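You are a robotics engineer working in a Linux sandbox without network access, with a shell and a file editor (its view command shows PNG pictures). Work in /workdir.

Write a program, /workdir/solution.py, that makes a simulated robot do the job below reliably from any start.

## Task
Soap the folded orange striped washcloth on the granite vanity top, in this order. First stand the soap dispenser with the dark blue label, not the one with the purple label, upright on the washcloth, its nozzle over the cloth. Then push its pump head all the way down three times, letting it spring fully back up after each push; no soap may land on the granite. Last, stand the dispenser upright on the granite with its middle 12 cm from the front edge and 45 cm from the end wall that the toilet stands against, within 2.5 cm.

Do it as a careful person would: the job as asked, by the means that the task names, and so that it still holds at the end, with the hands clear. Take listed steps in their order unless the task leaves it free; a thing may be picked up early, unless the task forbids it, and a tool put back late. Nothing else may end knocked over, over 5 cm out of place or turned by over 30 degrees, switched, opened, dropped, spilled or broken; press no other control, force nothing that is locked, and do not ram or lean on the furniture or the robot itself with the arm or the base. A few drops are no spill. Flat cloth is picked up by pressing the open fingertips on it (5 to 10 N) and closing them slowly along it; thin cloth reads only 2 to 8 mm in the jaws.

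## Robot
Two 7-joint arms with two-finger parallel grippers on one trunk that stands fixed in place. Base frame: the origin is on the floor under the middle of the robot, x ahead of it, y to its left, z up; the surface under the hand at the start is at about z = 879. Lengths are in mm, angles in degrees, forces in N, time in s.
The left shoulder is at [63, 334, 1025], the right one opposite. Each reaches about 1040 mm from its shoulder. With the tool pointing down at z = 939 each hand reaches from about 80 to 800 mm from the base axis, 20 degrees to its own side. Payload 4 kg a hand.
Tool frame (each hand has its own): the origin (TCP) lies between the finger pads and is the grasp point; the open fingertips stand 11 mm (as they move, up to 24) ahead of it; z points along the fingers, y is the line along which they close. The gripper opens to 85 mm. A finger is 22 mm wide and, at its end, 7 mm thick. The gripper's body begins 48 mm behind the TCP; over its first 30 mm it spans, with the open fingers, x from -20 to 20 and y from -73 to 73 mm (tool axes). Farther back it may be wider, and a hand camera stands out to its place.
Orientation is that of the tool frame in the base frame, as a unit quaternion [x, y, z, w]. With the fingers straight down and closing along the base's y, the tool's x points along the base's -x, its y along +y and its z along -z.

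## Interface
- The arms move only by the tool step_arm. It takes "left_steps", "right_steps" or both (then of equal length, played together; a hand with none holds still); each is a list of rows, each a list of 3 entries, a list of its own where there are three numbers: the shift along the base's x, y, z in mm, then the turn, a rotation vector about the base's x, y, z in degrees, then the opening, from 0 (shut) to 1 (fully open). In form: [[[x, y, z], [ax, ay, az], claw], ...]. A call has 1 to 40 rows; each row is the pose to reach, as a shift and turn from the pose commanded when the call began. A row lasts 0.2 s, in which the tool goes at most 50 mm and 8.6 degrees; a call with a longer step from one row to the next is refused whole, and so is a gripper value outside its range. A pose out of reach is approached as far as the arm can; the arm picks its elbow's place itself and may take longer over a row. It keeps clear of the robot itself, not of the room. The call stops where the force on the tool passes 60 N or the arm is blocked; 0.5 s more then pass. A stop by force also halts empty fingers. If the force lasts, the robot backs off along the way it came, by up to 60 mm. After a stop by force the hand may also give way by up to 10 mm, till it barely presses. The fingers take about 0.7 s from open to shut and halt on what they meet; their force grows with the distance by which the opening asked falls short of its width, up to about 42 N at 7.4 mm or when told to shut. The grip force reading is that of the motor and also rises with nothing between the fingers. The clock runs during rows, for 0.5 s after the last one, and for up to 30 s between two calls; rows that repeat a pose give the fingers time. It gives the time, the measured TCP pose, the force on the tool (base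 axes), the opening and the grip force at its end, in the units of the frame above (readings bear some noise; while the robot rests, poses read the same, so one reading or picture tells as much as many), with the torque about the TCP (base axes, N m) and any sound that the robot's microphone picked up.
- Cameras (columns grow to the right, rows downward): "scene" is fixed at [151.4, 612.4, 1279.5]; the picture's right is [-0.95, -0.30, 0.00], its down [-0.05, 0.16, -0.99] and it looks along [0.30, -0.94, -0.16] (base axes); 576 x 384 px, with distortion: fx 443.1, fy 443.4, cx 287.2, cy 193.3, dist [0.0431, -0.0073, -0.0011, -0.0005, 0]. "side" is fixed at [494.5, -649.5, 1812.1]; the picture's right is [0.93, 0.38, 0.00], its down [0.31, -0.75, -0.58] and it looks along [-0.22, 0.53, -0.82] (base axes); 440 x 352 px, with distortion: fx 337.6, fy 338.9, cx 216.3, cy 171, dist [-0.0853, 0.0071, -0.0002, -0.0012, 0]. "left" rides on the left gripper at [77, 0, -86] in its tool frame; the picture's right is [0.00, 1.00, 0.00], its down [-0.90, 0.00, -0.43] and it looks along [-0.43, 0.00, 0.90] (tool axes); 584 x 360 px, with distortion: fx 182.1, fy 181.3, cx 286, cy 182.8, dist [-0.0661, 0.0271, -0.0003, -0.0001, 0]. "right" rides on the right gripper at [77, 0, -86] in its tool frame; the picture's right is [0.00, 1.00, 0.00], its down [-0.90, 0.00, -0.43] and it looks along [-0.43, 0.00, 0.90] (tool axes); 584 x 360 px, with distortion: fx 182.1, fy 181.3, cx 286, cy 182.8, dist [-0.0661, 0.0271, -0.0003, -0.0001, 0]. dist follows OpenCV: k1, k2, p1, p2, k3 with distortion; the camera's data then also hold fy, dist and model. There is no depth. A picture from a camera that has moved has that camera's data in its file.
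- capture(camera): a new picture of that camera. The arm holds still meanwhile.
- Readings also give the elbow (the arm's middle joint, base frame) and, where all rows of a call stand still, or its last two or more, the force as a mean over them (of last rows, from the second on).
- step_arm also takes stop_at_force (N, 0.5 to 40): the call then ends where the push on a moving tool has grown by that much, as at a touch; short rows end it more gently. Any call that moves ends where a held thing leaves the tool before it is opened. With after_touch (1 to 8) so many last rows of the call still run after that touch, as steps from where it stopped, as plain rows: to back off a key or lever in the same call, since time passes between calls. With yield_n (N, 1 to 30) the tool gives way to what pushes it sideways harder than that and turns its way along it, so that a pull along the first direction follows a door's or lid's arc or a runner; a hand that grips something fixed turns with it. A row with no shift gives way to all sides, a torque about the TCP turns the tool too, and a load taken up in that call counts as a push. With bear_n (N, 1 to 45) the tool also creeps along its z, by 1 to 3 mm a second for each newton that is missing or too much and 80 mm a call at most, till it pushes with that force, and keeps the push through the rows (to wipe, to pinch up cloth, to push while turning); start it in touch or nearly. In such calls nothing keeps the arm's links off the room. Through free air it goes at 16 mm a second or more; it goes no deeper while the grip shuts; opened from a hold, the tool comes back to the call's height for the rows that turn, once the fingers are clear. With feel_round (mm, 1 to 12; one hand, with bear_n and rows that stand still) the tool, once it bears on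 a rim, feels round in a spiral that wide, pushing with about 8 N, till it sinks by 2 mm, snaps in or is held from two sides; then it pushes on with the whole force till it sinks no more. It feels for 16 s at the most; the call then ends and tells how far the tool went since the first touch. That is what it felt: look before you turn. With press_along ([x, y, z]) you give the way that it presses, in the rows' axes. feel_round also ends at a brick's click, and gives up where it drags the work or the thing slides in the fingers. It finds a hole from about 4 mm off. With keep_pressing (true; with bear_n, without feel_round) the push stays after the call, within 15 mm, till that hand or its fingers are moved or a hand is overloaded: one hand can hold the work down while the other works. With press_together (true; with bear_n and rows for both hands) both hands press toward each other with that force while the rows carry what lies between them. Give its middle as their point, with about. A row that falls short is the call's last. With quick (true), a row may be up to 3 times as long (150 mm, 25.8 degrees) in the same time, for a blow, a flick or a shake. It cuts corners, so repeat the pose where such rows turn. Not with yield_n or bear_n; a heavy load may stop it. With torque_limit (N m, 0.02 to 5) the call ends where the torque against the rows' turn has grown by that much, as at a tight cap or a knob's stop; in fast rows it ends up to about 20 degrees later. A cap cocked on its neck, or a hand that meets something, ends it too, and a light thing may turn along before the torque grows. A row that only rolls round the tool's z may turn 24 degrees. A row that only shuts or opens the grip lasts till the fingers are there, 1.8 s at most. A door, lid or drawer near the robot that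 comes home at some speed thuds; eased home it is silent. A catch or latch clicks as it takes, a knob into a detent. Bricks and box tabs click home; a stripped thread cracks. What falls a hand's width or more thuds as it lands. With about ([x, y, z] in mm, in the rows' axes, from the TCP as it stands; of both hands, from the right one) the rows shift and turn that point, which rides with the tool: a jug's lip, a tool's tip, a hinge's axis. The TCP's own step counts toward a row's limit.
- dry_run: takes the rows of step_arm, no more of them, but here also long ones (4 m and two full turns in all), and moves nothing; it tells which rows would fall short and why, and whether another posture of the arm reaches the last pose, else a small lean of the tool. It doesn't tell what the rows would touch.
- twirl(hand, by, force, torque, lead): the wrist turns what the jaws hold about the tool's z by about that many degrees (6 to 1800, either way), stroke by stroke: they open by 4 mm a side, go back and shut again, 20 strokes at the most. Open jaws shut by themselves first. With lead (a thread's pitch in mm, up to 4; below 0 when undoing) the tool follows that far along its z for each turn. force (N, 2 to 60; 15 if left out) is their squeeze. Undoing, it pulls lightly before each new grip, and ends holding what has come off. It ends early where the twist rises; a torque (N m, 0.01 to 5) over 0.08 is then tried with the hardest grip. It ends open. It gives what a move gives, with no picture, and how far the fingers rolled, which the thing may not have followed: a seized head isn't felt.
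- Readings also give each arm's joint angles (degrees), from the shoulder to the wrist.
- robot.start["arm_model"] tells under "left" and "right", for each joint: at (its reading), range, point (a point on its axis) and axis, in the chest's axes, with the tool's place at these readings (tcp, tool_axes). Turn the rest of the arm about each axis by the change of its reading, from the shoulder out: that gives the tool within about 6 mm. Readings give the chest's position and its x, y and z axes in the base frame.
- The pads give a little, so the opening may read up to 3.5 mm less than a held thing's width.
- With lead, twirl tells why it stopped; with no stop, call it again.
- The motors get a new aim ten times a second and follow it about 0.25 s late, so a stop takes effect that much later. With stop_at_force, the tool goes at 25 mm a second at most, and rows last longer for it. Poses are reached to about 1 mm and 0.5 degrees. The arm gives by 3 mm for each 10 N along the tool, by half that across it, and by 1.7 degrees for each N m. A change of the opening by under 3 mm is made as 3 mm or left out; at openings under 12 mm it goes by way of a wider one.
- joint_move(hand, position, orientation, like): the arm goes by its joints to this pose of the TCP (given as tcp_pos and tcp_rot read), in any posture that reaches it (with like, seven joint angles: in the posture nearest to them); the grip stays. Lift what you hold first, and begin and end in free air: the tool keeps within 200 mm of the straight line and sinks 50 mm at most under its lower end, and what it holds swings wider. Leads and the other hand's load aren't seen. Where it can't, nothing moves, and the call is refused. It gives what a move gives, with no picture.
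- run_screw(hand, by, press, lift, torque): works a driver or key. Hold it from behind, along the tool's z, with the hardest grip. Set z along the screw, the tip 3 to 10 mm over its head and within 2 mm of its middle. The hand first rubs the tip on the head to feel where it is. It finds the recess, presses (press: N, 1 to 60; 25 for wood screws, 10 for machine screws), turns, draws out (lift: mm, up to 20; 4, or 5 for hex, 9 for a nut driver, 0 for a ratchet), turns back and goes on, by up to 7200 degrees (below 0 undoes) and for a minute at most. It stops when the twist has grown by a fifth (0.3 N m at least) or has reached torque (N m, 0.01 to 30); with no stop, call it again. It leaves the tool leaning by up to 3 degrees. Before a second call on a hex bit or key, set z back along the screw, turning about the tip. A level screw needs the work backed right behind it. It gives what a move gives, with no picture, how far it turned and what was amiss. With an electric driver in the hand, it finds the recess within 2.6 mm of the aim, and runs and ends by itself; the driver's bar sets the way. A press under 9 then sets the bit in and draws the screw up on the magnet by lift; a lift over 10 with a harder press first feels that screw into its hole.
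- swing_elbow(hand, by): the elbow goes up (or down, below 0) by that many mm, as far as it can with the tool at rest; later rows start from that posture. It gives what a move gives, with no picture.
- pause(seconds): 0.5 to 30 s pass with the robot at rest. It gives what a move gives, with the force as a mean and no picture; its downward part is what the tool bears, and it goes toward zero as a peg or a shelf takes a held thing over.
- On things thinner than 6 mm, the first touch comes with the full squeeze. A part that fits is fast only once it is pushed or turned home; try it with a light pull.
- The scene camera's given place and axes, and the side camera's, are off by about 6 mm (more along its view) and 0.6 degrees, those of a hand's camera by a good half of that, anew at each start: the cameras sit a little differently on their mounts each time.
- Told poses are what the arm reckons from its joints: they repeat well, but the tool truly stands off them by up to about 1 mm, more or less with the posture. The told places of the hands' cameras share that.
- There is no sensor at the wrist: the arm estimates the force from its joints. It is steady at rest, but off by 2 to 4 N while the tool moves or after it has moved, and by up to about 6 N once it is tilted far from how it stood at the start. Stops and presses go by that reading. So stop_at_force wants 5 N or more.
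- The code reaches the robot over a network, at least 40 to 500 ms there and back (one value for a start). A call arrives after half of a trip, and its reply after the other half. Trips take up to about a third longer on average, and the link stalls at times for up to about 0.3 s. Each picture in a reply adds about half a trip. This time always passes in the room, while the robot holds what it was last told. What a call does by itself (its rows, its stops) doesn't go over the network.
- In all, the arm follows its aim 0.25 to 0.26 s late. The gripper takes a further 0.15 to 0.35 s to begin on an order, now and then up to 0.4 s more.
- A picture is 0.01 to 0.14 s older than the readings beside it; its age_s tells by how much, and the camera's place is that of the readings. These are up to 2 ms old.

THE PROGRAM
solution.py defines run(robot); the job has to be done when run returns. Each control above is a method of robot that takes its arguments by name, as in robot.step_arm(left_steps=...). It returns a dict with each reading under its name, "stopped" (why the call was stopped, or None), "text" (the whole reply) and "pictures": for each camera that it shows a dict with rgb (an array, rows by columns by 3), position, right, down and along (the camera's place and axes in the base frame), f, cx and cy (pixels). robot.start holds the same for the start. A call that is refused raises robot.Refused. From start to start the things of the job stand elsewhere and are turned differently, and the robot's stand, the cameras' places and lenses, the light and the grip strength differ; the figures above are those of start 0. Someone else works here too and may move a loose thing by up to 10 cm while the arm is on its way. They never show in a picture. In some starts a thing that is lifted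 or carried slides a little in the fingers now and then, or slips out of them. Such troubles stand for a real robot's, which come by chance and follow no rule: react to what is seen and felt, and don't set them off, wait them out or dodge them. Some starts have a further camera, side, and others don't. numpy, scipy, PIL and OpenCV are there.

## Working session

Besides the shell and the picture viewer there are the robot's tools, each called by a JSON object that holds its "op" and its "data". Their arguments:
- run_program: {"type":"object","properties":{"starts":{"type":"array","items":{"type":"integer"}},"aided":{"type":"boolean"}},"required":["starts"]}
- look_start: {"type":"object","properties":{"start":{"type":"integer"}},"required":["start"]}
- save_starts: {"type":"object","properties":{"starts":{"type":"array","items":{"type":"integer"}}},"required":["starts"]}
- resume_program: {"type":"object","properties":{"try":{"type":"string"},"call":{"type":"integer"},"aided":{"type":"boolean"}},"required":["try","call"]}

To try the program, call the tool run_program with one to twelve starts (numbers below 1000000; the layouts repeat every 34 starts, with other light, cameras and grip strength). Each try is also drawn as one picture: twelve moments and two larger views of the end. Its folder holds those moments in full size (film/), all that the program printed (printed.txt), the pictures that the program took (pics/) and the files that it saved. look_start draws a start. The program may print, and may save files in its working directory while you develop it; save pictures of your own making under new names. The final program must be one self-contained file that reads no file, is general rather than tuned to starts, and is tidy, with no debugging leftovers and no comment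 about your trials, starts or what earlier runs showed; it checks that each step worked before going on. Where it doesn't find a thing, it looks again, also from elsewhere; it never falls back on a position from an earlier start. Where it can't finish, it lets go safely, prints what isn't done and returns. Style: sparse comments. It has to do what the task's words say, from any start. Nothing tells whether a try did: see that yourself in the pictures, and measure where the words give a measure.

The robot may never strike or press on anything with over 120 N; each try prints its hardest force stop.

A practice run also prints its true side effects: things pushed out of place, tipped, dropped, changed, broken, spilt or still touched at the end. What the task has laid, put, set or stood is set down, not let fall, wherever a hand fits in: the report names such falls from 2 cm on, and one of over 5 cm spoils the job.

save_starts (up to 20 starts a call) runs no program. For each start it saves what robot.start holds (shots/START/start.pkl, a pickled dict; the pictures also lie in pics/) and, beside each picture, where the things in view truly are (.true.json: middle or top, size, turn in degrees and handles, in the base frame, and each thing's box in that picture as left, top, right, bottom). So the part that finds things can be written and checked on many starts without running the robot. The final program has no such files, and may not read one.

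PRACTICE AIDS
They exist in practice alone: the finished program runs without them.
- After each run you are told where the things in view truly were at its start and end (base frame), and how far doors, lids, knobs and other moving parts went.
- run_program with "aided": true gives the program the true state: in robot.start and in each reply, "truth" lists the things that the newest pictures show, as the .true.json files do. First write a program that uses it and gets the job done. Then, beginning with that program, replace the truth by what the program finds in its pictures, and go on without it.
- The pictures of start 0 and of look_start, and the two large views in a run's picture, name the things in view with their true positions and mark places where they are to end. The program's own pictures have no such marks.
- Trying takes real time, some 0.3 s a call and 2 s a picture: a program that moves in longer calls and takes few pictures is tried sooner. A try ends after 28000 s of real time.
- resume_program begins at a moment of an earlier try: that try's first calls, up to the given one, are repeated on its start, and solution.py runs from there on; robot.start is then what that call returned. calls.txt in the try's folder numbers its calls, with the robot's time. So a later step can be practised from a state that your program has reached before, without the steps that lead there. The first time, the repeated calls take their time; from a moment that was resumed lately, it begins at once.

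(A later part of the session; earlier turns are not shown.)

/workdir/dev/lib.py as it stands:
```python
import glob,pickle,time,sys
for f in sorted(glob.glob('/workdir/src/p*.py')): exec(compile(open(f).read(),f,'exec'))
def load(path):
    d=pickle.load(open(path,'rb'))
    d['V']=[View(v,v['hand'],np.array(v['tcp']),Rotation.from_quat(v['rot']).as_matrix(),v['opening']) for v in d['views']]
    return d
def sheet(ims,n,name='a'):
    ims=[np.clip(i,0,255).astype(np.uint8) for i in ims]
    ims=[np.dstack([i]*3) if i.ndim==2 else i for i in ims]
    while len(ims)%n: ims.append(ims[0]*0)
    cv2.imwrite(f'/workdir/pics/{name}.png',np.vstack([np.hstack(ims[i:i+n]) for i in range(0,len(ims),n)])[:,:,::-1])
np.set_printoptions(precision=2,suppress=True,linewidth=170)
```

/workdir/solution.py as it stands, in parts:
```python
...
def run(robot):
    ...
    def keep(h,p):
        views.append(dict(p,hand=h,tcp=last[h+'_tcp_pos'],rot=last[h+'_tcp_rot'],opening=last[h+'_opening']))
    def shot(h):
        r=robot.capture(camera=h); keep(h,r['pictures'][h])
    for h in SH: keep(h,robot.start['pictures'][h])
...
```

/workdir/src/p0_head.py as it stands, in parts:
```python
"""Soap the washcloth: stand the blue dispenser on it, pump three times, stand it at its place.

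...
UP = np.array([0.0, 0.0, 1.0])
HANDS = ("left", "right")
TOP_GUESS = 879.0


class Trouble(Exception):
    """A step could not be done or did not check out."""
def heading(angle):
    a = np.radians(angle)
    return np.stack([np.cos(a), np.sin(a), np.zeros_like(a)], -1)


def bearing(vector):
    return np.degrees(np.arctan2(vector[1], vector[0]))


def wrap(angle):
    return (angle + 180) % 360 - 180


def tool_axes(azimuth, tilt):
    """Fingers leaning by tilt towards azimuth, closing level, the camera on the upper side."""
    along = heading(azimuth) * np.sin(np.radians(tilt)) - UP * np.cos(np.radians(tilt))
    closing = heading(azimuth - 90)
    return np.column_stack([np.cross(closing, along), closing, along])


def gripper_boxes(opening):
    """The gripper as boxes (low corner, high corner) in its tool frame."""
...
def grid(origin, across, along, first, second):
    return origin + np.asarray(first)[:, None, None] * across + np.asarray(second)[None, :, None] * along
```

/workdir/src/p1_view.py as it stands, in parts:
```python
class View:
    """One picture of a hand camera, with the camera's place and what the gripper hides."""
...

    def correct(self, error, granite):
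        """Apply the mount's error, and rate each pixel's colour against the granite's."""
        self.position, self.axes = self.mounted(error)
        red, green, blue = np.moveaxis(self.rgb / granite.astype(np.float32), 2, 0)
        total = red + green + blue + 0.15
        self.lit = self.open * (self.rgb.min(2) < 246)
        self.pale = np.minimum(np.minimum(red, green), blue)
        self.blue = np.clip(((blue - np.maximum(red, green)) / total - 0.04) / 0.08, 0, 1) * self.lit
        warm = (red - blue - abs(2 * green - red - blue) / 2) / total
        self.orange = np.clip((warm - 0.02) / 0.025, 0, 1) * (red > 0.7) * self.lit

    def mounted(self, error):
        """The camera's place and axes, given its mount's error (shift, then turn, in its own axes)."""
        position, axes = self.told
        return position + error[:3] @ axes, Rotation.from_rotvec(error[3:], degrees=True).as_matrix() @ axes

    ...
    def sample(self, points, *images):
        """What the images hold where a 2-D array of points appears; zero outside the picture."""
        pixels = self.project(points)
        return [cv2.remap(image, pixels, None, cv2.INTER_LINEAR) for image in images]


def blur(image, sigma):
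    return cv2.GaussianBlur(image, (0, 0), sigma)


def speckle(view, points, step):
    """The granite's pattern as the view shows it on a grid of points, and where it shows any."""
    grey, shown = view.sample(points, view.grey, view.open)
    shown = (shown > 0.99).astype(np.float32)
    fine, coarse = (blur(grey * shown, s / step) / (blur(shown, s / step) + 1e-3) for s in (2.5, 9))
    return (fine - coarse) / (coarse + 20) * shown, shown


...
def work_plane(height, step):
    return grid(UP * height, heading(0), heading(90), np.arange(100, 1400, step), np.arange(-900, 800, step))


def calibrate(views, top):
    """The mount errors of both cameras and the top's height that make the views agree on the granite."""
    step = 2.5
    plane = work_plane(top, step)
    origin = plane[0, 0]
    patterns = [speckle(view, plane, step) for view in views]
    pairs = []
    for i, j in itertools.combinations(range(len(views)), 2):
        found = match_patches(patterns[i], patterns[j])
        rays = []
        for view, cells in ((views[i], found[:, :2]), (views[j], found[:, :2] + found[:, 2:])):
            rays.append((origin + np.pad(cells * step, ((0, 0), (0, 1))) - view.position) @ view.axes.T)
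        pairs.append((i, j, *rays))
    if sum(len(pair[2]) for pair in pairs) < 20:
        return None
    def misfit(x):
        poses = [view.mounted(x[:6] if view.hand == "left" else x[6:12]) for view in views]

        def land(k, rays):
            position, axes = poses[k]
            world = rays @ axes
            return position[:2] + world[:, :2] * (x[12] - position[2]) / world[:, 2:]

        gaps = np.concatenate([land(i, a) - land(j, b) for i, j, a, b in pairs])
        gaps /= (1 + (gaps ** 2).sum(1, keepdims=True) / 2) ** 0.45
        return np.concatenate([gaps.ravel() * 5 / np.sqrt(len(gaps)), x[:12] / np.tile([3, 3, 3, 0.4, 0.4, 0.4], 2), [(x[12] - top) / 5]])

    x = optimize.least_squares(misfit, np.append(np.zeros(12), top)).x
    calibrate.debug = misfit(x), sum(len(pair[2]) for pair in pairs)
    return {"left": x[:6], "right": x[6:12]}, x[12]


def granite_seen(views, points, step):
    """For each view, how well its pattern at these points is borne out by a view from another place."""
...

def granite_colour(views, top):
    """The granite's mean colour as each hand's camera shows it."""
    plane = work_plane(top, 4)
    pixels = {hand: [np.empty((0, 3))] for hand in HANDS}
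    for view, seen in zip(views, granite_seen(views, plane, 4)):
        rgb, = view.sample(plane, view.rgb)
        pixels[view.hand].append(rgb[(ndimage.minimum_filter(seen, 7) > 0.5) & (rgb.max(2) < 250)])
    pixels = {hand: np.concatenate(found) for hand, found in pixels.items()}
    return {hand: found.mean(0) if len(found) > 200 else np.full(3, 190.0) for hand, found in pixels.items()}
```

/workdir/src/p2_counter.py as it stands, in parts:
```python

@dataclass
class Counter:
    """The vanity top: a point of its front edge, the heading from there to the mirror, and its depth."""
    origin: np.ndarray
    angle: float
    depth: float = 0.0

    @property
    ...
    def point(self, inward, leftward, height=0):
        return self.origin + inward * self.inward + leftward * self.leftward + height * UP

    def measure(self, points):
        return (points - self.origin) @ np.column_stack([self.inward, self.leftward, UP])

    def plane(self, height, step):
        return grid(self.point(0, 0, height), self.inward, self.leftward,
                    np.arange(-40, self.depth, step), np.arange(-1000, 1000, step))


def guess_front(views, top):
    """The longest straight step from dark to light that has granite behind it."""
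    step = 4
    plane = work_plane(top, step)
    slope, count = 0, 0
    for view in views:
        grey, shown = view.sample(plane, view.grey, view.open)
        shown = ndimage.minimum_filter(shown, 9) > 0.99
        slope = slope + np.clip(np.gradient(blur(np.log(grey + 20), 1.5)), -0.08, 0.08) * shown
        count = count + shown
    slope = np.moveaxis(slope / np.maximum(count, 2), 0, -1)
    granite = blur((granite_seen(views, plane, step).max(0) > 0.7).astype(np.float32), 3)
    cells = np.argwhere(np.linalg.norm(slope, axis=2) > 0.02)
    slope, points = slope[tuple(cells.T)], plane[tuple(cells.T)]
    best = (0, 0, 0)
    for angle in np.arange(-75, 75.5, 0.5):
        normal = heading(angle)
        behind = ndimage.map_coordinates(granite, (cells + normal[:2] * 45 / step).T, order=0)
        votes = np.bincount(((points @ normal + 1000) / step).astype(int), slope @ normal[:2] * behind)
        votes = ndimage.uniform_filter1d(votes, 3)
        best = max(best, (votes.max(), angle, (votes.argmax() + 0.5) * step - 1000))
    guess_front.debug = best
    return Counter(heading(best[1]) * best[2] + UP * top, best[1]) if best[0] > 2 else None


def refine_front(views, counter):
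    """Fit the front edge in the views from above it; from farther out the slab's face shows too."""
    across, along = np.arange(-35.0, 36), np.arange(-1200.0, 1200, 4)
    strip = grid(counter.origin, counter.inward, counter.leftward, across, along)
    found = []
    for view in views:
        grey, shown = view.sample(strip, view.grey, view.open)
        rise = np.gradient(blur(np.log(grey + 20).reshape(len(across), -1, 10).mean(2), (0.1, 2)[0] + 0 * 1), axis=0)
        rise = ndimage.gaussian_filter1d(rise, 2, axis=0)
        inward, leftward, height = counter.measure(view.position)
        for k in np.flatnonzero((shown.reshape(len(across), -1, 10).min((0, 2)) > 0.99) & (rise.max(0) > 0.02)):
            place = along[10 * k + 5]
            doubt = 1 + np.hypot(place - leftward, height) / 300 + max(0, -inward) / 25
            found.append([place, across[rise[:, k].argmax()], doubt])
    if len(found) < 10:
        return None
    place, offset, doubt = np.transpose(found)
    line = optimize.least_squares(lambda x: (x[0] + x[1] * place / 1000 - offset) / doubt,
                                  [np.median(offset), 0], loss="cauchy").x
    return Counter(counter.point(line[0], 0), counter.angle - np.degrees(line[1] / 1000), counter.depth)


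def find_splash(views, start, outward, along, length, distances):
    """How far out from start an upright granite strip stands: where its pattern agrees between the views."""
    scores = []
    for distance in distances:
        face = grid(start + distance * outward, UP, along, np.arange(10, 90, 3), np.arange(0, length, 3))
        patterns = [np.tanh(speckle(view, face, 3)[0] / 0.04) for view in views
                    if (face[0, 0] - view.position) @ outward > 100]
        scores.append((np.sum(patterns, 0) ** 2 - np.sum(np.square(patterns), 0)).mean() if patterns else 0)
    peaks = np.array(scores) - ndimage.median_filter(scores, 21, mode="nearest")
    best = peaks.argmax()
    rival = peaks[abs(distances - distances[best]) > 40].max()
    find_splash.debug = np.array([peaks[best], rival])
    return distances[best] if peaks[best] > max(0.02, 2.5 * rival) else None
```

```bash
cd /workdir; python3 - <<'E'
s=open('src/p1_view.py').read()
s=s.replace('''    def correct(self, error, granite):
        """Apply the mount's error, and rate each pixel's colour against the granite's."""
        self.position, self.axes = self.mounted(error)
''','''    def correct(self, error, granite, trust):
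        """Apply the mount's error, and rate each pixel's colour against the granite's."""
        self.position, self.axes = self.mounted(error)
        self.trust = trust
''')
s=s.replace('''        self.blue = np.clip(((blue''','''        self.dark = np.clip((0.6 - self.pale) / 0.15, 0, 1)
        self.blue = np.clip(((blue''')
s=s.replace('''def granite_colour(views, top):
    """The granite's mean colour as each hand's camera shows it."""
    plane = work_plane(top, 4)
    pixels = {hand: [np.empty((0, 3))] for hand in HANDS}
    for view, seen in zip(views, granite_seen(views, plane, 4)):
        rgb, = view.sample(plane, view.rgb)
        pixels[view.hand].append(rgb[(ndimage.minimum_filter(seen, 7) > 0.5) & (rgb.max(2) < 250)])
    pixels = {hand: np.concatenate(found) for hand, found in pixels.items()}
    return {hand: found.mean(0) if len(found) > 200 else np.full(3, 190.0) for hand, found in pixels.items()}
''','''def exposures(views, top):
    """For each hand's camera: the granite's mean colour, and the share of it that is not burnt out."""
    plane = work_plane(top, 4)
    pixels = {hand: [np.full((20, 3), 190.0)] for hand in HANDS}
    for view, seen in zip(views, granite_seen(views, plane, 4)):
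        rgb, = view.sample(plane, view.rgb)
        pixels[view.hand].append(rgb[ndimage.minimum_filter(seen, 7) > 0.5])
    pixels = {hand: np.concatenate(found) for hand, found in pixels.items()}
    return {hand: (rgb[rgb.max(1) < 250].mean(0), (rgb.min(1) < 246).mean()) for hand, rgb in pixels.items()}
''')
s=s.replace('''    calibrate.debug = misfit(x), sum(len(pair[2]) for pair in pairs)
''','')
s=s.replace('''    patterns = [speckle(view, plane, step) for view in views]
    pairs = []''','''    patterns = [speckle(view, plane, step) for view in views]
    pairs = []''')
s=s.replace("gaps.ravel() * 5 / np.sqrt","gaps.ravel() * 10 / np.sqrt")
open('src/p1_view.py','w').write(s)

s=open('src/p2_counter.py').read()
s=s.replace('''@dataclass
class Counter:
    """The vanity top: a point of its front edge, the heading from there to the mirror, and its depth."""
    origin: np.ndarray
    angle: float
    depth: float = 0.0
''','''@dataclass
class Counter:
    """The vanity top: a point of its front edge and the heading from there to the mirror."""
    origin: np.ndarray
    angle: float
''')
s=s.replace("np.arange(-40, self.depth, step)","np.arange(0, TOP_DEPTH, step)").replace(", counter.depth)",")")
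s=s.replace('''        rise = np.gradient(blur(np.log(grey + 20).reshape(len(across), -1, 10).mean(2), (0.1, 2)[0] + 0 * 1), axis=0)
        rise = ndimage.gaussian_filter1d(rise, 2, axis=0)
''','''        rise = ndimage.gaussian_filter1d(np.log(grey + 20).reshape(len(across), -1, 10).mean(2), 2, axis=0, order=1)
''')
s=s.replace("    guess_front.debug = best\n","")
i=s.index('def find_splash')
s=s[:i]+'''def find_end_wall(views, counter, start):
    """The end wall's place along the edge, to the right of start, from the granite splash that lines it.

    The splash's face lies in the upright plane in which its pattern agrees between the views.
    """
    places, scores = start - np.arange(0, 1100, 4), []
    for place in places:
        face = grid(counter.point(20, place), UP, counter.inward, np.arange(10, 90, 3), np.arange(0, TOP_DEPTH - 40, 3))
        patterns = [np.tanh(speckle(view, face, 3)[0] / 0.04) for view in views
                    if counter.measure(view.position)[1] > place + 150]
        scores.append((np.sum(patterns, 0) ** 2 - np.sum(np.square(patterns), 0)).mean() if patterns else 0)
    peaks = np.array(scores) - ndimage.median_filter(scores, 21, mode="nearest")
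    best = peaks.argmax()
    rival = peaks[abs(places - places[best]) > 40].max()
    note("wall", peaks[best], rival, places[best])
    return places[best] - SPLASH_THICKNESS if peaks[best] > max(0.05, 2 * rival) else None

'''
open('src/p2_counter.py','w').write(s)
s=open('src/p0_head.py').read()
s=s.replace('''TOP_GUESS = 879.0
''','''
# What the task asks.
PUSHES = 3
GOAL_FROM_EDGE, GOAL_FROM_WALL = 120, 450

# Sizes of the things; the dispenser's heights count from its foot.
TOP_GUESS, TOP_DEPTH, SPLASH_THICKNESS = 879.0, 500, 22
CLOTH_SIDE, CLOTH_HEIGHT = 185, 18
SOAP_HEIGHT, LABEL_HEIGHT, COLLAR_HEIGHT, HEAD_HEIGHT, OTHER_HEAD_HEIGHT = 22, 85, 155, 198, 170
BODY_LONG, BODY_SHORT, HEAD_RADIUS, NOZZLE_REACH, PUMP_STROKE = 40, 25, 14, 48, 13

# How the hands work; heights count from the top.
LOOK_HEIGHT, TRAVEL_HEIGHT, CARRY_HEIGHT = 360, 280, 44
GRASP_OPENING, STANDOFF, PUSH_FORCE = 50, 90, 46
''')
open('src/p0_head.py','w').write(s)
E
cat > src/p3_things.py <<'E'

def pooled(views, points, rating, validity):
    """The mean of a colour rating at these points over the views that show them, and their number."""
    total, count = 0, 0
    for view in views:
        value, shown = view.sample(points, getattr(view, rating), getattr(view, validity))
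        total, count = total + value * shown * view.trust, count + shown * view.trust
    return total / np.maximum(count, 1e-3), count


def find_cloth(views, counter, last_seen=None):
    """The middle of the cloth's upper face: that of the square which best fits what looks orange."""
    step = 4
    plane = counter.plane(CLOTH_HEIGHT, step)
    orange, count = pooled(views, plane, "orange", "lit")
    evidence = ndimage.grey_closing((np.minimum(orange, 0.6) / 0.3 - 1) * np.minimum(count / 0.7, 1), 5)
    cells = np.moveaxis(np.mgrid[-160:161:step, -160:161:step], 0, -1)
    score = 0
    for angle in range(0, 90, 5):
        outside = abs(cells @ heading(np.array([angle, angle + 90]))[:, :2].T).max(2) - CLOTH_SIDE / 2
        kernel = np.tanh(-outside / 6) * (outside < 25) / (outside < 0).sum()
        score = np.maximum(score, cv2.filter2D(evidence, -1, kernel, borderType=cv2.BORDER_CONSTANT))
    note("cloth", score.max())
    if score.max() < 0.65:
        return None
    fitting = plane[score > score.max() - 0.05]
    if last_seen is not None and np.linalg.norm(fitting - last_seen, axis=1).min() < 6:
        return last_seen
    return fitting.mean(0)


def find_soap(views, counter, height):
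    """The point at this height over the top under which the dark blue soap shows; the other soap is teal."""
    plane = counter.plane(height + SOAP_HEIGHT, 4)
    blue, count = pooled(views, plane, "blue", "open")
    score = blur(blue * count / (count + 0.3), 4)
    note("soap", score.max())
    return plane[np.unravel_index(score.argmax(), score.shape)] - UP * SOAP_HEIGHT if score.max() > 0.12 else None


def contrast(view, inner, outer):
    """Up to 1: how much paler each row of inner points looks than the outer points beside them."""
    (bright,), (dark,) = view.sample(inner, view.pale), view.sample(outer, view.pale)
    step = np.minimum(np.tanh((bright - dark) / 0.1), np.clip((bright - 0.85) / 0.25, 0, 1))
    return (step * (dark > 0)).mean(1).clip(0)


def find_head(views, guess, reach, rise):
    """The round white top of a pump head, within reach sideways and rise up or down of the guess."""
    rim = heading(np.arange(0, 360, 15.0))
    centre = guess
    for step in (2, 0.5):
        sideways, upward = np.arange(-reach, reach + step, step), np.arange(-rise, rise + step, step)
        places = centre + np.reshape(np.meshgrid(sideways, sideways, upward), (3, -1)).T
        scores = np.concatenate([
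            sum(view.trust ** 2 * contrast(view, part + rim * (HEAD_RADIUS - 2.5), part + rim * (HEAD_RADIUS + 2.5)) ** 3
                for view in views)
            for part in np.array_split(places[:, None], len(places) // 20000 + 1)])
        scores *= 1 - 0.004 * abs(places[:, 2] - guess[2])
        near = (scores >= scores.max() * 0.95) & (np.linalg.norm(places - places[scores.argmax()], axis=1) < 6)
        centre, reach, rise = places[near].mean(0), 3, min(rise, 3)
    note("head", scores.max(), *centre)
    return centre if scores.max() > 0.35 else None


def find_nozzle(views, head):
    """The nozzle's heading: a pale bar that stands out from the head, on the side of the label."""
    angles = np.arange(0, 360, 2.0)
    out, side = heading(angles)[:, None], heading(angles + 90)[:, None]
    bar = head - UP + out * np.arange(19, 43, 3)[:, None]
    band = head - UP * (HEAD_HEIGHT - LABEL_HEIGHT) + out * (BODY_SHORT - 2) + side * np.arange(-18, 19, 6)[:, None]
    scores = 0
    for view in views:
        flanks = [contrast(view, bar + sign * side * 1.5, bar + sign * side * 7.5) for sign in (-1, 1)]
        label = view.sample(band, view.blue)[0].mean(1) * (out[:, 0] @ (view.position - head) > 0)
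        scores = scores + view.trust ** 2 * np.minimum(*flanks) ** 2 + 0.1 * label
    scores = ndimage.gaussian_filter1d(scores, 1, mode="wrap")
    note("nozzle", angles[scores.argmax()], scores.max(), scores[abs(wrap(angles - angles[scores.argmax()])) > 30].max())
    return angles[scores.argmax()]


@dataclass
class Dispenser:
    """A standing dispenser: the middle of its head's top and its nozzle's heading."""
    head: np.ndarray
    nozzle: float

    def at(self, height):
        return self.head - UP * (HEAD_HEIGHT - height)

    def nozzle_points(self):
        return self.head + [heading(self.nozzle) * out - UP * down for out, down in ((20, 2), (30, 2), (40, 2), (46, 8))]


def find_dispenser(views, counter, cloth):
    """The blue dispenser, if it is seen standing: its head has to show above its soap."""
    foot = find_soap(views, counter, CLOTH_HEIGHT / 2)
    if foot is None:
        return None
    off_cloth = level_distance(foot, cloth) / CLOTH_SIDE
    foot[2] = counter.origin[2] + CLOTH_HEIGHT * (off_cloth < 0.55)
    head = find_head(views, foot + UP * HEAD_HEIGHT, 36, 20 if 0.35 < off_cloth < 0.85 else 6)
    return None if head is None else Dispenser(head, find_nozzle(views, head))


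def find_obstacles(views, counter, dispenser):
    """Points of what stands round the dispenser: whatever is dark in all views, and the other dispenser."""
    found = [counter.plane(height, 30)[-1] + counter.inward * 35 for height in range(20, 400, 30)]
    standing = True
    for height in range(40, 181, 20):
        plane = counter.plane(height, 8)
        dark, count = pooled(views, plane, "dark", "open")
        here = ndimage.binary_opening((dark > 0.8) & (count > 1.2), np.ones((2, 2))) & standing
        standing = ndimage.binary_dilation(here, iterations=2)
        found.append(plane[here & (level_distance(plane, dispenser.head) > BODY_LONG + 15)])
    head = find_head(views, dispenser.head * [1, 1, 0] + UP * (counter.origin[2] + OTHER_HEAD_HEIGHT), 200, 0)
    if head is not None and level_distance(head, dispenser.head) > 2 * BODY_SHORT:
        other = Dispenser(head, find_nozzle(views, head))
        ring = heading(np.arange(0, 360, 30.0))
        body = Rotation.from_euler("z", other.nozzle, degrees=True).apply(ring * [BODY_SHORT, BODY_LONG, 0])
        found += [other.nozzle_points() + 4 * UP, head + ring * HEAD_RADIUS, head - 40 * UP + ring * HEAD_RADIUS,
                  head - 80 * UP + body, head - 120 * UP + body]
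    return np.concatenate(found)

E
python3 - <<'E'
s=open('/workdir/src/p0_head.py').read()
s=s.replace('''def wrap(angle):''','''def level_distance(first, second):
    return np.linalg.norm((first - second)[..., :2], axis=-1)


def wrap(angle):''')
open('/workdir/src/p0_head.py','w').write(s)
E
cat > src/p4_arms.py <<'E'

class Arms:
    """The robot's controls and its latest readings."""

    def __init__(self, robot):
        self.robot = robot
        self.now = dict(robot.start)
        self.asked = {hand: min(self.opening(hand), 85) for hand in HANDS}
        chest, axes = np.array(self.now["chest position"]), np.array(self.now["chest axes"])
        model = self.now["arm_model"]
        self.shoulder = {hand: chest + model[hand]["point"][1] @ axes for hand in HANDS}
        joints = np.array([*model["left"]["point"][1::2], model["left"]["tcp"]])
        self.upper_arm, self.forearm, self.hand_length = np.linalg.norm(np.diff(joints, axis=0), axis=1)

    def position(self, hand):
        return np.array(self.now[hand + "_tcp_pos"], float)

    def axes(self, hand):
        return Rotation.from_quat(self.now[hand + "_tcp_rot"]).as_matrix()

    def opening(self, hand):
        return self.now[hand + "_opening"]

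    def push(self, hand):
        return self.now[hand + "_force"][2]

    def holds(self, hand):
        return self.asked[hand] == 0 and self.opening(hand) > 6

    def view(self, hand, picture=None):
        picture = picture or self.robot.capture(camera=hand)["pictures"][hand]
        return View(picture, hand, self.position(hand), self.axes(hand), self.opening(hand))

    def strain(self, hand, position, axes):
        """How awkward a pose is with the elbow up: 0 when easy, over 1 when out of reach."""
        span = position - self.hand_length * axes[:, 2] - self.shoulder[hand]
        length, longest = np.linalg.norm(span), self.upper_arm + self.forearm
        inner = (self.upper_arm ** 2 + length ** 2 - self.forearm ** 2) / (2 * self.upper_arm * length)
        lean = np.arccos(span[2] / length) - np.arccos(min(inner, 1))
        forearm = span - self.upper_arm * (heading(bearing(span)) * np.sin(lean) + UP * np.cos(lean))
        bend = np.degrees(np.arccos(np.clip(forearm @ axes[:, 2] / self.forearm, -1, 1)))
        return max(0, (length - longest + 70) / 55, (330 - length) / 65, (-np.degrees(lean) - 10) / 30, (bend - 95) / 17)

    def rows(self, hand, shifts, turns):
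        return {hand + "_steps": [[list(map(float, shift)), list(map(float, turn)), self.asked[hand] / 85]
                                  for shift, turn in zip(shifts, turns)]}

    def change(self, hand, position, axes):
        turn = Rotation.from_matrix(axes @ self.axes(hand).T).as_rotvec(degrees=True)
        return position - self.position(hand), turn

    def reaches(self, hand, poses):
        shifts, turns = zip(*(self.change(hand, *pose) for pose in poses))
        return "would fall short" not in self.robot.dry_run(**self.rows(hand, shifts, turns))["text"]

    def play(self, hand, shifts, turns=None, **options):
        """Run rows, which count from the pose last commanded; tells why they were stopped, if so."""
        turns = np.zeros_like(shifts) if turns is None else turns
        self.now.update(self.robot.step_arm(**self.rows(hand, shifts, turns), **options))
        return self.now["stopped"]

    def move(self, hand, position, axes=None, pace=45):
        """Go straight through free air, easing in and out; pace is the longest row."""
        shift, turn = self.change(hand, position, self.axes(hand) if axes is None else axes)
        count = int(min(40, 1 + 1.5 * max(np.linalg.norm(shift) / pace, np.linalg.norm(turn) / 8 * 45 / max(pace, 25))))
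        share = np.arange(1, count + 1)[:, None] / count
        share = share ** 2 * (3 - 2 * share)
        stopped = self.play(hand, share * shift, share * turn)
        if stopped or np.linalg.norm(self.position(hand) - position) > 8:
            raise Trouble(f"the {hand} hand did not get where it was sent ({stopped or 'out of reach'})")

    def set_opening(self, hand, opening):
        if opening != self.asked[hand]:
            self.asked[hand] = opening
            self.play(hand, np.zeros((1, 3)))

    def turn_over(self, hand, height):
        """Bring the hand before its shoulder with the camera on top, where the wrist has room to turn."""
        for ahead in (390, 340, 440):
            position = self.shoulder[hand] * [1, 0.85, 0] + [ahead, 0, height]
            orientation = Rotation.from_matrix(tool_axes(-8 * np.sign(position[1]), 30)).as_quat()
            try:
                self.now.update(self.robot.joint_move(hand=hand, position=position.tolist(),
                                                      orientation=orientation.tolist(), like=[0, 0, 0, 70, 0, 80, 0]))
            except self.robot.Refused:
                continue
            if np.linalg.norm(self.position(hand) - position) < 10:
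                return
        raise Trouble(f"the {hand} hand could not be turned over")

E
cat > src/p5_plan.py <<'E'

def other(hand):
    return HANDS[1 - HANDS.index(hand)]


def grasp_pose(foot, azimuth, tilt, back=0):
    """The pose that has the collar between the pads near their tips, or one so far back from it."""
    axes = tool_axes(azimuth, tilt)
    return foot + UP * COLLAR_HEIGHT - (8 + back) * axes[:, 2], axes


def push_pose(point, azimuth, tilt):
    """The pose in which the lowest part of the shut fingertips is at this point."""
    axes = tool_axes(azimuth, tilt)
    return point - axes @ [-11 * min(tilt / 10, 1), 0, 24], axes


def clearance(points, pose, opening=GRASP_OPENING):
    """The least distance from these points to the gripper, as it comes in along its fingers to this pose."""
    boxes = gripper_boxes(opening)
    boxes[:, 0, 2] -= STANDOFF
    local = ((points - pose[0]) @ pose[1])[:, None]
    return np.linalg.norm(np.maximum(np.maximum(boxes[:, 0] - local, local - boxes[:, 1]), 0), axis=2).min(initial=100)


def rank_grasps(arms, dispenser, goal, obstacles):
    """Ways (hand, azimuth, tilt, azimuth at the goal) to move the dispenser by its collar, best first."""
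    foot, ways = dispenser.at(0), []

    def cost(hand, place, azimuth, tilt):
        strain = max(arms.strain(hand, *grasp_pose(place + UP * up, azimuth, tilt, back))
                     for up, back in ((0, 0), (CARRY_HEIGHT, 0), (0, STANDOFF)))
        if strain > 1:
            return np.inf
        near = obstacles[(level_distance(obstacles, place) < 250) & (obstacles[:, 2] > place[2] + 70)]
        crowding = max(0, 30 - clearance(near, grasp_pose(place, azimuth, tilt)))
        return 25 * strain ** 2 + crowding ** 2 / 10 + 0.3 * abs(wrap(azimuth - bearing(place - arms.shoulder[hand])))

    for hand, tilt in itertools.product(HANDS, range(30, 86, 5)):
        firsts, lasts = (bearing(place - arms.shoulder[hand]) + np.arange(-60, 61, 10) for place in (foot, goal))
        last_costs = np.array([cost(hand, goal, last, tilt) for last in lasts])
        for first in firsts:
            room = min(clearance(dispenser.nozzle_points(), grasp_pose(foot, first, tilt), opening)
                       for opening in (2 * HEAD_RADIUS, GRASP_OPENING))
            costs = last_costs + 0.2 * abs(wrap(lasts - first))
            total = cost(hand, foot, first, tilt) + costs.min() + 0.7 * abs(tilt - 40) + 3 * max(0, 12 - room)
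            if room > 6 and np.isfinite(total):
                ways.append((total, hand, first, tilt, lasts[costs.argmin()]))
    return [way[1:] for way in sorted(ways)]


def detour(counter, start, end, obstacles):
    """The corner of a short way over the top that keeps the dispenser's body off the obstacles."""
    tree = spatial.cKDTree(obstacles[:, :2])
    offsets = np.arange(-200, 201, 20)
    corners = grid((start + end) / 2, counter.inward, counter.leftward, offsets, offsets).reshape(-1, 3)
    inward = counter.measure(corners)[:, 0]
    corners = corners[(inward > 2 * BODY_LONG) & (inward < TOP_DEPTH - BODY_LONG)]
    costs = 0.05 * level_distance(corners, (start + end) / 2)
    for tip in (start, end):
        gaps = tree.query(np.linspace(tip, corners, 25)[..., :2])[0] - BODY_LONG
        costs = costs + level_distance(corners, tip) * (1 + (np.maximum(0, 35 - gaps) ** 2).mean(0) / 100)
    return corners[costs.argmin()]


def rank_vantages(arms, counter, hand, targets):
    """High poses from which this hand's camera sees the targets, out of the other arm's way, best first."""
    middle, poses = np.mean(targets, 0), []
    busy = np.concatenate([np.linspace(arms.shoulder[other(hand)], target, 12) for target in targets])
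    for distance, direction in itertools.product(range(250, 701, 50), range(-105, 106, 15)):
        spot = (middle - distance * heading(direction)) * [1, 1, 0] + UP * (counter.origin[2] + LOOK_HEIGHT)
        natural = bearing(spot - arms.shoulder[hand])
        azimuth = natural + np.clip(wrap(direction - natural), -60, 60)
        aside = wrap(direction - azimuth)
        tilt = np.clip(np.degrees(np.arctan2(distance * np.cos(np.radians(aside)), LOOK_HEIGHT)) + 5, 35, 60)
        pose = spot, tool_axes(azimuth, tilt)
        strain = arms.strain(hand, *pose)
        own_side = (spot - middle)[1] * arms.shoulder[hand][1] > 0
        if (own_side and abs(spot[1]) < 450 and counter.measure(spot)[0] < 300 and strain < 0.7
                and level_distance(busy, spot).min() > 270):
            poses.append((distance + 3 * abs(aside) + 100 * strain, len(poses), pose))
    return [pose for *_, pose in sorted(poses)]

E
cat > src/p6_job.py <<'E'

class Job:
    def __init__(self, robot):
        self.arms = Arms(robot)
        self.views = [self.arms.view(hand, robot.start["pictures"][hand]) for hand in HANDS]
        self.top, self.cameras = TOP_GUESS, None
        self.counter = self.cloth = self.goal = self.dispenser = self.obstacles = None
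        self.pushes = 0
        self.to_do = ["stand the dispenser on the cloth", "push the pump three times", "stand it at its place"]

    # Looking

    def snap(self, *hands):
        views = [self.arms.view(hand) for hand in hands or HANDS]
        for view in views if self.cameras else ():
            view.correct(*self.cameras[view.hand])
        self.views += views
        return views

    def travel(self, hand, position, axes):
        """Take an empty hand to a pose, over the heads of the things on the top."""
        here, height = self.arms.position(hand), self.top + TRAVEL_HEIGHT
        turn = np.linalg.norm(self.arms.change(hand, position, axes)[1])
        if level_distance(here, position) > 20 or turn > 12:
            if here[2] < height - 5:
                self.arms.move(hand, here + UP * (height - here[2]))
            if position[2] < height - 5:
                self.arms.move(hand, position + UP * (height - position[2]), axes)
        self.arms.move(hand, position, axes)

    def go_to_first(self, hand, poses):
        for pose in poses[:8]:
            if self.arms.reaches(hand, [pose]):
                self.travel(hand, *pose)
                return

    def watch(self, hand, *targets, skip=0):
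        self.go_to_first(hand, rank_vantages(self.arms, self.counter, hand, targets)[skip:])

    def map_top(self):
        """Calibrate the cameras on all the views so far and fit the front edge; tells if that worked."""
        for view in self.views:
            view.position, view.axes = view.told
        calibration = calibrate(self.views, self.top)
        if calibration is None:
            return False
        errors, self.top = calibration
        for view in self.views:
            view.position, view.axes = view.mounted(errors[view.hand])
        self.cameras = {hand: (errors[hand], *exposure) for hand, exposure in exposures(self.views, self.top).items()}
        for view in self.views:
            view.correct(*self.cameras[view.hand])
        counter = guess_front(self.views, self.top)
        self.counter = counter and refine_front(self.views, counter)
        return self.counter is not None

    def find_things(self):
        """Turn the hands over and find the top, the cloth and the blue soap, looking round if need be."""
        for hand in HANDS:
            self.arms.turn_over(hand, self.top + LOOK_HEIGHT + 10)
            self.arms.set_opening(hand, GRASP_OPENING)
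        homes = {hand: self.arms.position(hand) for hand in HANDS}
        for azimuth, tilt in ((0, 0), (0, 55), (-40, 45), (40, 45)):
            for hand in HANDS if tilt else ():
                self.go_to_first(hand, [(homes[hand] + 80 * heading(0), tool_axes(azimuth, tilt))])
            self.snap()
            if self.map_top():
                self.cloth, soap = find_cloth(self.views, self.counter), find_soap(self.views, self.counter, 0)
                if self.cloth is not None and soap is not None:
                    return soap
        raise Trouble("the granite top, the cloth or the blue dispenser was not found")

    def look_for_wall(self):
        """Work along the front edge to the right till the end wall has been seen from near enough."""
        start = place = self.counter.measure(self.cloth)[1]
        for inward in (60, 130, 60, 130):
            spot = self.counter.point(inward, place, LOOK_HEIGHT)
            azimuth = bearing(spot - self.arms.shoulder["right"])
            azimuth += np.clip(wrap(self.counter.angle - 60 - azimuth), -30, 30)
            poses = [(spot - back * heading(azimuth), tool_axes(azimuth, tilt))
                     for back in (0, 60, 120, 180) for tilt in (30, 40, 50, 60)]
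            self.go_to_first("right", [pose for pose in poses if self.arms.strain("right", *pose) < 0.9])
            self.snap("right")
            wall = find_end_wall(self.views, self.counter, start)
            if wall is not None and place - wall < GOAL_FROM_WALL + 50:
                return
            place = place - 150 if wall is None else wall + GOAL_FROM_WALL

    def survey(self):
        soap = self.find_things()
        self.look_for_wall()
        for hand in HANDS:
            self.watch(hand, soap)
        self.snap()
        wall = find_end_wall(self.views, self.counter, self.counter.measure(self.cloth)[1]) if self.map_top() else None
        if wall is None:
            raise Trouble("the front edge or the end wall was not found")
        self.goal = self.counter.point(GOAL_FROM_EDGE, wall + GOAL_FROM_WALL)
        self.locate(soap)
        self.obstacles = find_obstacles(self.views, self.counter, self.dispenser)

    def locate(self, near):
        """Find the dispenser and the cloth in fresh pictures; tells whether a hand had to move for it."""
        views = []
        for attempt in range(4):
            for hand in HANDS if attempt else ():
                self.watch(hand, near, skip=3 * (attempt - 1))
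            views += self.snap()
            cloth = find_cloth(views, self.counter, self.cloth)
            self.cloth = self.cloth if cloth is None else cloth
            self.cloth_seen = cloth is not None
            dispenser = find_dispenser(views, self.counter, self.cloth)
            if dispenser is not None:
                self.dispenser = dispenser
                return attempt > 0
        raise Trouble("the blue dispenser was not seen standing")

    # Moving the dispenser

    def choose_grasp(self, goal):
        foot = self.dispenser.at(0)
        for hand, first, tilt, last in rank_grasps(self.arms, self.dispenser, goal, self.obstacles)[:12]:
            self.watch(other(hand), foot, goal)
            up = UP * CARRY_HEIGHT
            if self.arms.reaches(hand, [grasp_pose(foot + 2 * up, first, tilt, STANDOFF), grasp_pose(foot, first, tilt),
                                        grasp_pose(foot + up, first, tilt), grasp_pose(goal + up, last, tilt),
                                        grasp_pose(goal, last, tilt), grasp_pose(goal, last, tilt, STANDOFF)]):
                return hand, first, tilt, last
        raise Trouble("no hand reaches both the dispenser and its place")

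    def pick(self, hand, azimuth, tilt):
        """Shut the fingers on the collar, looking again on the way in; tells whether they hold it."""
        arms, planned = self.arms, self.dispenser
        self.travel(hand, *grasp_pose(planned.at(0), azimuth, tilt, STANDOFF))
        arms.set_opening(hand, GRASP_OPENING)
        moved_away = self.locate(planned.at(0))
        seen = self.dispenser
        if moved_away or level_distance(seen.head, planned.head) > 15 or abs(wrap(seen.nozzle - planned.nozzle)) > 12:
            return False
        arms.move(hand, *grasp_pose(seen.at(0), azimuth, tilt, STANDOFF / 2), pace=20)
        head = find_head(self.snap(), seen.head, 10, 0)
        if head is not None:
            seen.head = head
            arms.move(hand, *grasp_pose(seen.at(0), azimuth, tilt), pace=12)
            arms.set_opening(hand, 0)
            if abs(arms.opening(hand) - 2 * HEAD_RADIUS) < 5:
                return True
        self.let_go(hand)
        return False

    def carry(self, hand, foot, azimuth, tilt):
        """Take the held dispenser to low over this place."""
        foot = foot + UP * (self.top + CARRY_HEIGHT - foot[2])
        self.arms.move(hand, *grasp_pose(foot, azimuth, tilt), pace=20)
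        if not self.arms.holds(hand):
            raise Trouble("the dispenser slipped out of the fingers")

    def set_down(self, hand, surface):
        """Lower the held dispenser till it bears on the surface, at about this height."""
        arms = self.arms
        lowest = surface + COLLAR_HEIGHT - 8 * arms.axes(hand)[2, 2]
        for _ in range(4):
            before = arms.position(hand)[2]
            depths = np.arange(3, max(before - lowest, 0) + 16, 3)[:40]
            if not arms.play(hand, -depths[:, None] * UP, stop_at_force=7) or not arms.holds(hand):
                break
            height = arms.position(hand)[2]
            if height < lowest + 4 or height > before - 3:
                return
        raise Trouble("the dispenser did not come to stand")

    def let_go(self, hand):
        self.arms.set_opening(hand, GRASP_OPENING)
        self.arms.move(hand, self.arms.position(hand) - STANDOFF * self.arms.axes(hand)[:, 2], pace=25)

    def transfer(self, onto_cloth):
        """One go at standing the dispenser on the cloth or at its last place; it ends with a new look."""
        goal = self.cloth if onto_cloth else self.goal
        hand, first, tilt, last = self.choose_grasp(goal)
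        if not self.pick(hand, first, tilt):
            self.locate(self.dispenser.at(0))
            return
        start = self.dispenser.at(0)
        corner = detour(self.counter, start, goal, self.obstacles)
        midway = first + wrap(last - first) * level_distance(start, corner) / (
            level_distance(start, corner) + level_distance(corner, goal) + 1)
        try:
            self.carry(hand, start, first, tilt)
            self.carry(hand, corner, midway, tilt)
            for _ in range(3):
                self.carry(hand, goal, last, tilt)
                cloth = find_cloth(self.snap(), self.counter, goal) if onto_cloth else None
                if cloth is None or level_distance(cloth, goal) < 12:
                    break
                goal = self.cloth = cloth
            self.set_down(hand, goal[2])
        except Trouble as trouble:
            print(f"Trying again: {trouble}.")
            if self.arms.holds(hand):
                self.carry(hand, corner, midway, tilt)
                self.carry(hand, start, first, tilt)
                self.set_down(hand, start[2])
        self.let_go(hand)
        self.locate(goal)

    def stands_on_cloth(self):
        tip = self.dispenser.head + NOZZLE_REACH * heading(self.dispenser.nozzle)
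        return (level_distance(self.dispenser.head, self.cloth) < 25
                and level_distance(tip, self.cloth) < CLOTH_SIDE / 2 - 15)

    def stands_at_goal(self):
        return level_distance(self.dispenser.head, self.goal) < 10

    def stand(self, onto_cloth):
        stands = self.stands_on_cloth if onto_cloth else self.stands_at_goal
        for _ in range(6):
            if stands():
                return
            self.transfer(onto_cloth)
        if not stands():
            raise Trouble("the dispenser could not be stood in its place")

    # Pumping

    def choose_push(self, worker):
        """The most upright way (hand, azimuth, tilt) to push the head, with the hand at work if it can."""
        head = self.dispenser.head
        for tilt, hand in itertools.product(range(0, 61, 5), (worker, other(worker))):
            azimuth = bearing(head - self.arms.shoulder[hand])
            poses = [push_pose(head + UP * up, azimuth, tilt + 20 * (hand != worker)) for up in (45, -40)]
            if max(self.arms.strain(hand, *pose) for pose in poses) < 0.85 and self.arms.reaches(hand, poses):
                return hand, azimuth, tilt + 20 * (hand != worker)
        raise Trouble("no hand reaches the pump head")

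    def stroke(self, hand, azimuth, tilt):
        """Push the head till it is felt on its end stop, and rise clear again; tells whether it went down."""
        arms = self.arms
        arms.move(hand, *push_pose(self.dispenser.head + 10 * UP, azimuth, tilt), pace=15)
        idle, above = arms.push(hand), arms.position(hand)
        track, depth = [(above[2], 0)], 0
        while track[-1][1] < PUSH_FORCE and depth < 85:
            step = 20 if depth == 0 else np.clip((PUSH_FORCE + 6 - track[-1][1]) / 3, 3, 12)
            depth += step
            if arms.play(hand, -UP * step * np.array([[1 / 3], [2 / 3], [1], [1], [1]])):
                break
            track.append((arms.position(hand)[2], arms.push(hand) - idle))
        arms.play(hand, UP * (depth + 35) * np.linspace(0.1, 1, 10)[:, None])
        heights, forces = np.transpose(track)
        note("stroke", *np.round(np.column_stack([heights - self.dispenser.head[2], forces]).ravel(), 1))
        if forces[-1] < PUSH_FORCE - 8:
            return False
        travel = np.interp(4, forces, heights) - heights[-1]
        yielding = (np.interp(forces[-1] - 6, forces, heights) - heights[-1]) / 6
        return travel > PUMP_STROKE and yielding < 0.35

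    def pump(self):
        misses, rest = 0, None
        while self.pushes < PUSHES:
            self.stand(onto_cloth=True)
            worker = min(HANDS, key=lambda hand: np.linalg.norm(self.arms.position(hand) - self.dispenser.head))
            hand, azimuth, tilt = self.choose_push(worker)
            if hand != worker:
                self.watch(worker, self.cloth)
            head = self.dispenser.head
            self.travel(hand, *push_pose(head + 45 * UP, azimuth, tilt))
            self.arms.set_opening(hand, 0)
            if self.locate(self.cloth) or level_distance(head, self.dispenser.head) > 15 or not self.stands_on_cloth():
                misses += 1
            elif self.stroke(hand, azimuth, tilt):
                self.pushes += 1
            else:
                raise Trouble("the pump head was not felt to go all the way down")
            if misses > 4:
                raise Trouble("the dispenser did not stay in view on the cloth")
        self.locate(self.cloth)

    def withdraw(self):
        """Set down what a hand still holds, and raise both hands clear."""
        for hand in HANDS:
            try:
                if self.arms.holds(hand):
                    self.set_down(hand, self.top)
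                    self.let_go(hand)
                here = self.arms.position(hand)
                if here[2] < self.top + TRAVEL_HEIGHT:
                    self.arms.move(hand, here + UP * (self.top + TRAVEL_HEIGHT + 20 - here[2]))
            except (Trouble, self.arms.robot.Refused) as trouble:
                print(f"The {hand} hand stays where it is: {trouble}.")

    def do(self):
        self.survey()
        for step in (lambda: self.stand(onto_cloth=True), self.pump, lambda: self.stand(onto_cloth=False)):
            step()
            del self.to_do[0]


def run(robot):
    job = Job(robot)
    try:
        job.do()
    except (Trouble, robot.Refused) as trouble:
        print(f"Stopped: {trouble}. Not done: {'; '.join(job.to_do)}.")
    else:
        print("Done: the cloth is soaped and the dispenser stands at its place.")
    job.withdraw()
E
cat > dev/hooks.py <<'E'

# ---- development hooks ----
import pickle as _pickle, traceback as _tb, time as _time
_L = []
_S = dict(truth={}, rel=None, t=0, events=[], views=[], errs=[])
def note(*a):
    _L.append('   ' + ' '.join(f'{x:.2f}' if isinstance(x, (float, np.floating)) else str(x) for x in a))
def _event(s):
    _S['events'].append(f"t={_S['t']:.0f} {s}"); _L.append('!! ' + s)
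class _Proxy:
    def __init__(self, robot):
        self._r = robot; self.start = robot.start; self.Refused = robot.Refused; self._see(robot.start); self.n = 0; self.last = robot.start
    def _see(self, r, hand=None):
        for t in r.get('truth') or []:
            n = t['name']; old = _S['truth'].get(n); _S['truth'][n] = t
            if old is None or 'centre' not in t or 'clip' in n or n == 'blue soap pump': continue
            d = np.array(t['centre']) - old['centre']
            if n == 'blue soap bottle':
                held = [h for h in HANDS if self.last[h + '_grip_force'] > 10 and 5 < self.last[h + '_opening'] < 60]
                if held and hand:
                    p = np.array(self.last[held[0] + '_tcp_pos']); R = Rotation.from_quat(self.last[held[0] + '_tcp_rot']).as_matrix()
                    az = bearing(R[:, 1]) + 90; c = t['centre'] - p
                    rel = np.array([c @ heading(az), c @ heading(az + 90), c[2], wrap(t['yaw'] - az), t['tilt']])
                    if _S['rel'] is not None and abs(rel - _S['rel']).max() > 2.5: _event(f'slide {np.round(rel - _S["rel"], 0).tolist()}')
                    if _S['rel'] is None: note('rel', *rel)
                    _S['rel'] = rel; continue
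                if held: continue
                if _S['rel'] is not None: _S['rel'] = None; note('released', t['centre'], t['yaw'], t['tilt']); continue
            if np.linalg.norm(d) > 3.5: _event(f"moved {n} {d.tolist()} yaw {old.get('yaw')}>{t.get('yaw')} tilt {t.get('tilt')}")
    def __getattr__(self, name):
        def call(**k):
            try: r = getattr(self._r, name)(**k)
            except self.Refused as e: _event(f'refused {name} {e}'); raise
            self.n += 1
            hand = k.get('hand') or k.get('camera') or ('left' if 'left_steps' in k else 'right')
            if name == 'capture': _L.append(f'{self.n} capture {hand}')
            elif name == 'dry_run':
                if 'would fall short' in r['text']: _L.append(f'{self.n} dry {hand} ' + r['text'][:300].replace('\n', ' '))
            else:
                self.last = r; _S['t'] = r['time_s']
                _L.append(f"{self.n} {name} {hand} t={r['time_s']} p={r[hand + '_tcp_pos']} F={r[hand + '_force']} o={r[hand + '_opening']}/{r[hand + '_grip_force']} q={np.round(r[hand + '_joint angles']).astype(int).tolist()} {r['stopped'] or ''}")
                extra = [x for x in r['text'].split('\n') if x and not x.startswith(('left_', 'right_', 'chest', 'time_s')) and 'as much as was asked' not in x]
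                if extra: _event(str(extra)[:260])
            self._see(r, None if name == 'capture' else hand)
            return r
        return call
_view0 = Arms.view
def _view(self, hand, picture=None):
    picture = picture or self.robot.capture(camera=hand)['pictures'][hand]
    _S['views'].append(dict(picture, hand=hand, tcp=self.now[hand + '_tcp_pos'], rot=self.now[hand + '_tcp_rot'], opening=self.opening(hand), truth=dict(_S['truth']), t=_S['t']))
    return _view0(self, hand, picture)
Arms.view = _view
def _wrap(cls, name, after=None):
    f = getattr(cls, name)
    def g(self, *a, **k):
        _L.append(f'> {name} {[np.round(x).tolist() if isinstance(x, (np.ndarray, float)) else x for x in a]} {k or ""}')
        r = f(self, *a, **k)
        if after: after(self, r)
        return r
    setattr(cls, name, g)
def _true_goal():
    V = _S['truth'].get('vanity top')
    return V and np.array(V['top']) - 40 * heading(V['yaw'] - 180.) + 30 * heading(V['yaw'] - 90.)
def _located(job, r):
    T = _S['truth']; p = T.get('blue soap pump'); b = T.get('blue soap bottle')
    if r: _event('had to look again')
    if p and b:
        e = job.dispenser.head - p['handles'][0] + [0, 0, 3]; n = wrap(job.dispenser.nozzle - b['yaw'] + 90); c = (job.cloth - T['orange washcloth']['centre'])[:2]
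        note('ERR head', *e, 'nozzle', n, 'cloth', *c); _S['errs'].append([np.linalg.norm(e[:2]), abs(e[2]), abs(n), np.linalg.norm(c)])
_wrap(Job, 'locate', _located)
_wrap(Job, 'choose_grasp', lambda j, r: (note('grasp', *r), _S.setdefault('plans', []).append(f'{r[0][0]}{r[1]:.0f}/{r[2]}/{r[3]:.0f}')))
_wrap(Job, 'choose_push', lambda j, r: (note('push', *r), _S.__setitem__('push', f'{r[0][0]}{r[1]:.0f}/{r[2]}')))
_wrap(Job, 'map_top', lambda j, r: note('top', j.top, j.cameras and {h: (np.round(c[0], 2).tolist(), c[1].astype(int).tolist(), round(c[2], 2)) for h, c in j.cameras.items()}, j.counter))
for _n in ('pick', 'carry', 'set_down', 'let_go', 'stroke', 'watch', 'look_for_wall', 'withdraw'): _wrap(Job, _n)
_init0 = Job.__init__
def _init(self, robot): _init0(self, robot); _S['job'] = self
Job.__init__ = _init
_run0 = run
def run(robot):
    t0 = _time.process_time()
    try: _run0(_Proxy(robot))
    except Exception: print(_tb.format_exc()[-900:])
    job = _S['job']; g = _true_goal()
    s = f"plans {_S.get('plans')} {_S.get('push')} cpu {_time.process_time() - t0:.0f} trust {job.cameras and [round(c[2], 2) for c in job.cameras.values()]}"
    if g is not None and job.goal is not None and _S['errs']:
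        s += f" goal {np.round(job.goal - g).astype(int).tolist()} end {np.round(_S['truth']['blue soap bottle']['centre'] - g)[:2].tolist()} maxerr {np.round(np.max(_S['errs'], 0), 1).tolist()}"
    print(s); print('\n'.join(_S['events'][:14]))
    open('log.txt', 'w').write('\n'.join(_L) + '\n')
    _pickle.dump(dict(views=_S['views'], truth=_S['truth'], obstacles=job.obstacles, cameras=job.cameras, top=job.top, counter=job.counter and (job.counter.origin, job.counter.angle)), open('views.pkl', 'wb'))
E
cat > build.sh <<'E'
#!/bin/sh
# dev: with hooks; final: without
cd /workdir
if [ "$1" = final ]; then cat src/p*.py | grep -v '^ *note(' > solution.py; else cat src/p*.py dev/hooks.py > solution.py; fi
python3 -m py_compile solution.py && wc -l solution.py
E
chmod +x build.sh; ./build.sh; sed -i 's/^def load(path):/NOTES=[]\ndef note(*a): NOTES.append(a)\ndef load(path):/' dev/lib.py
```

```text
1003 solution.py
```

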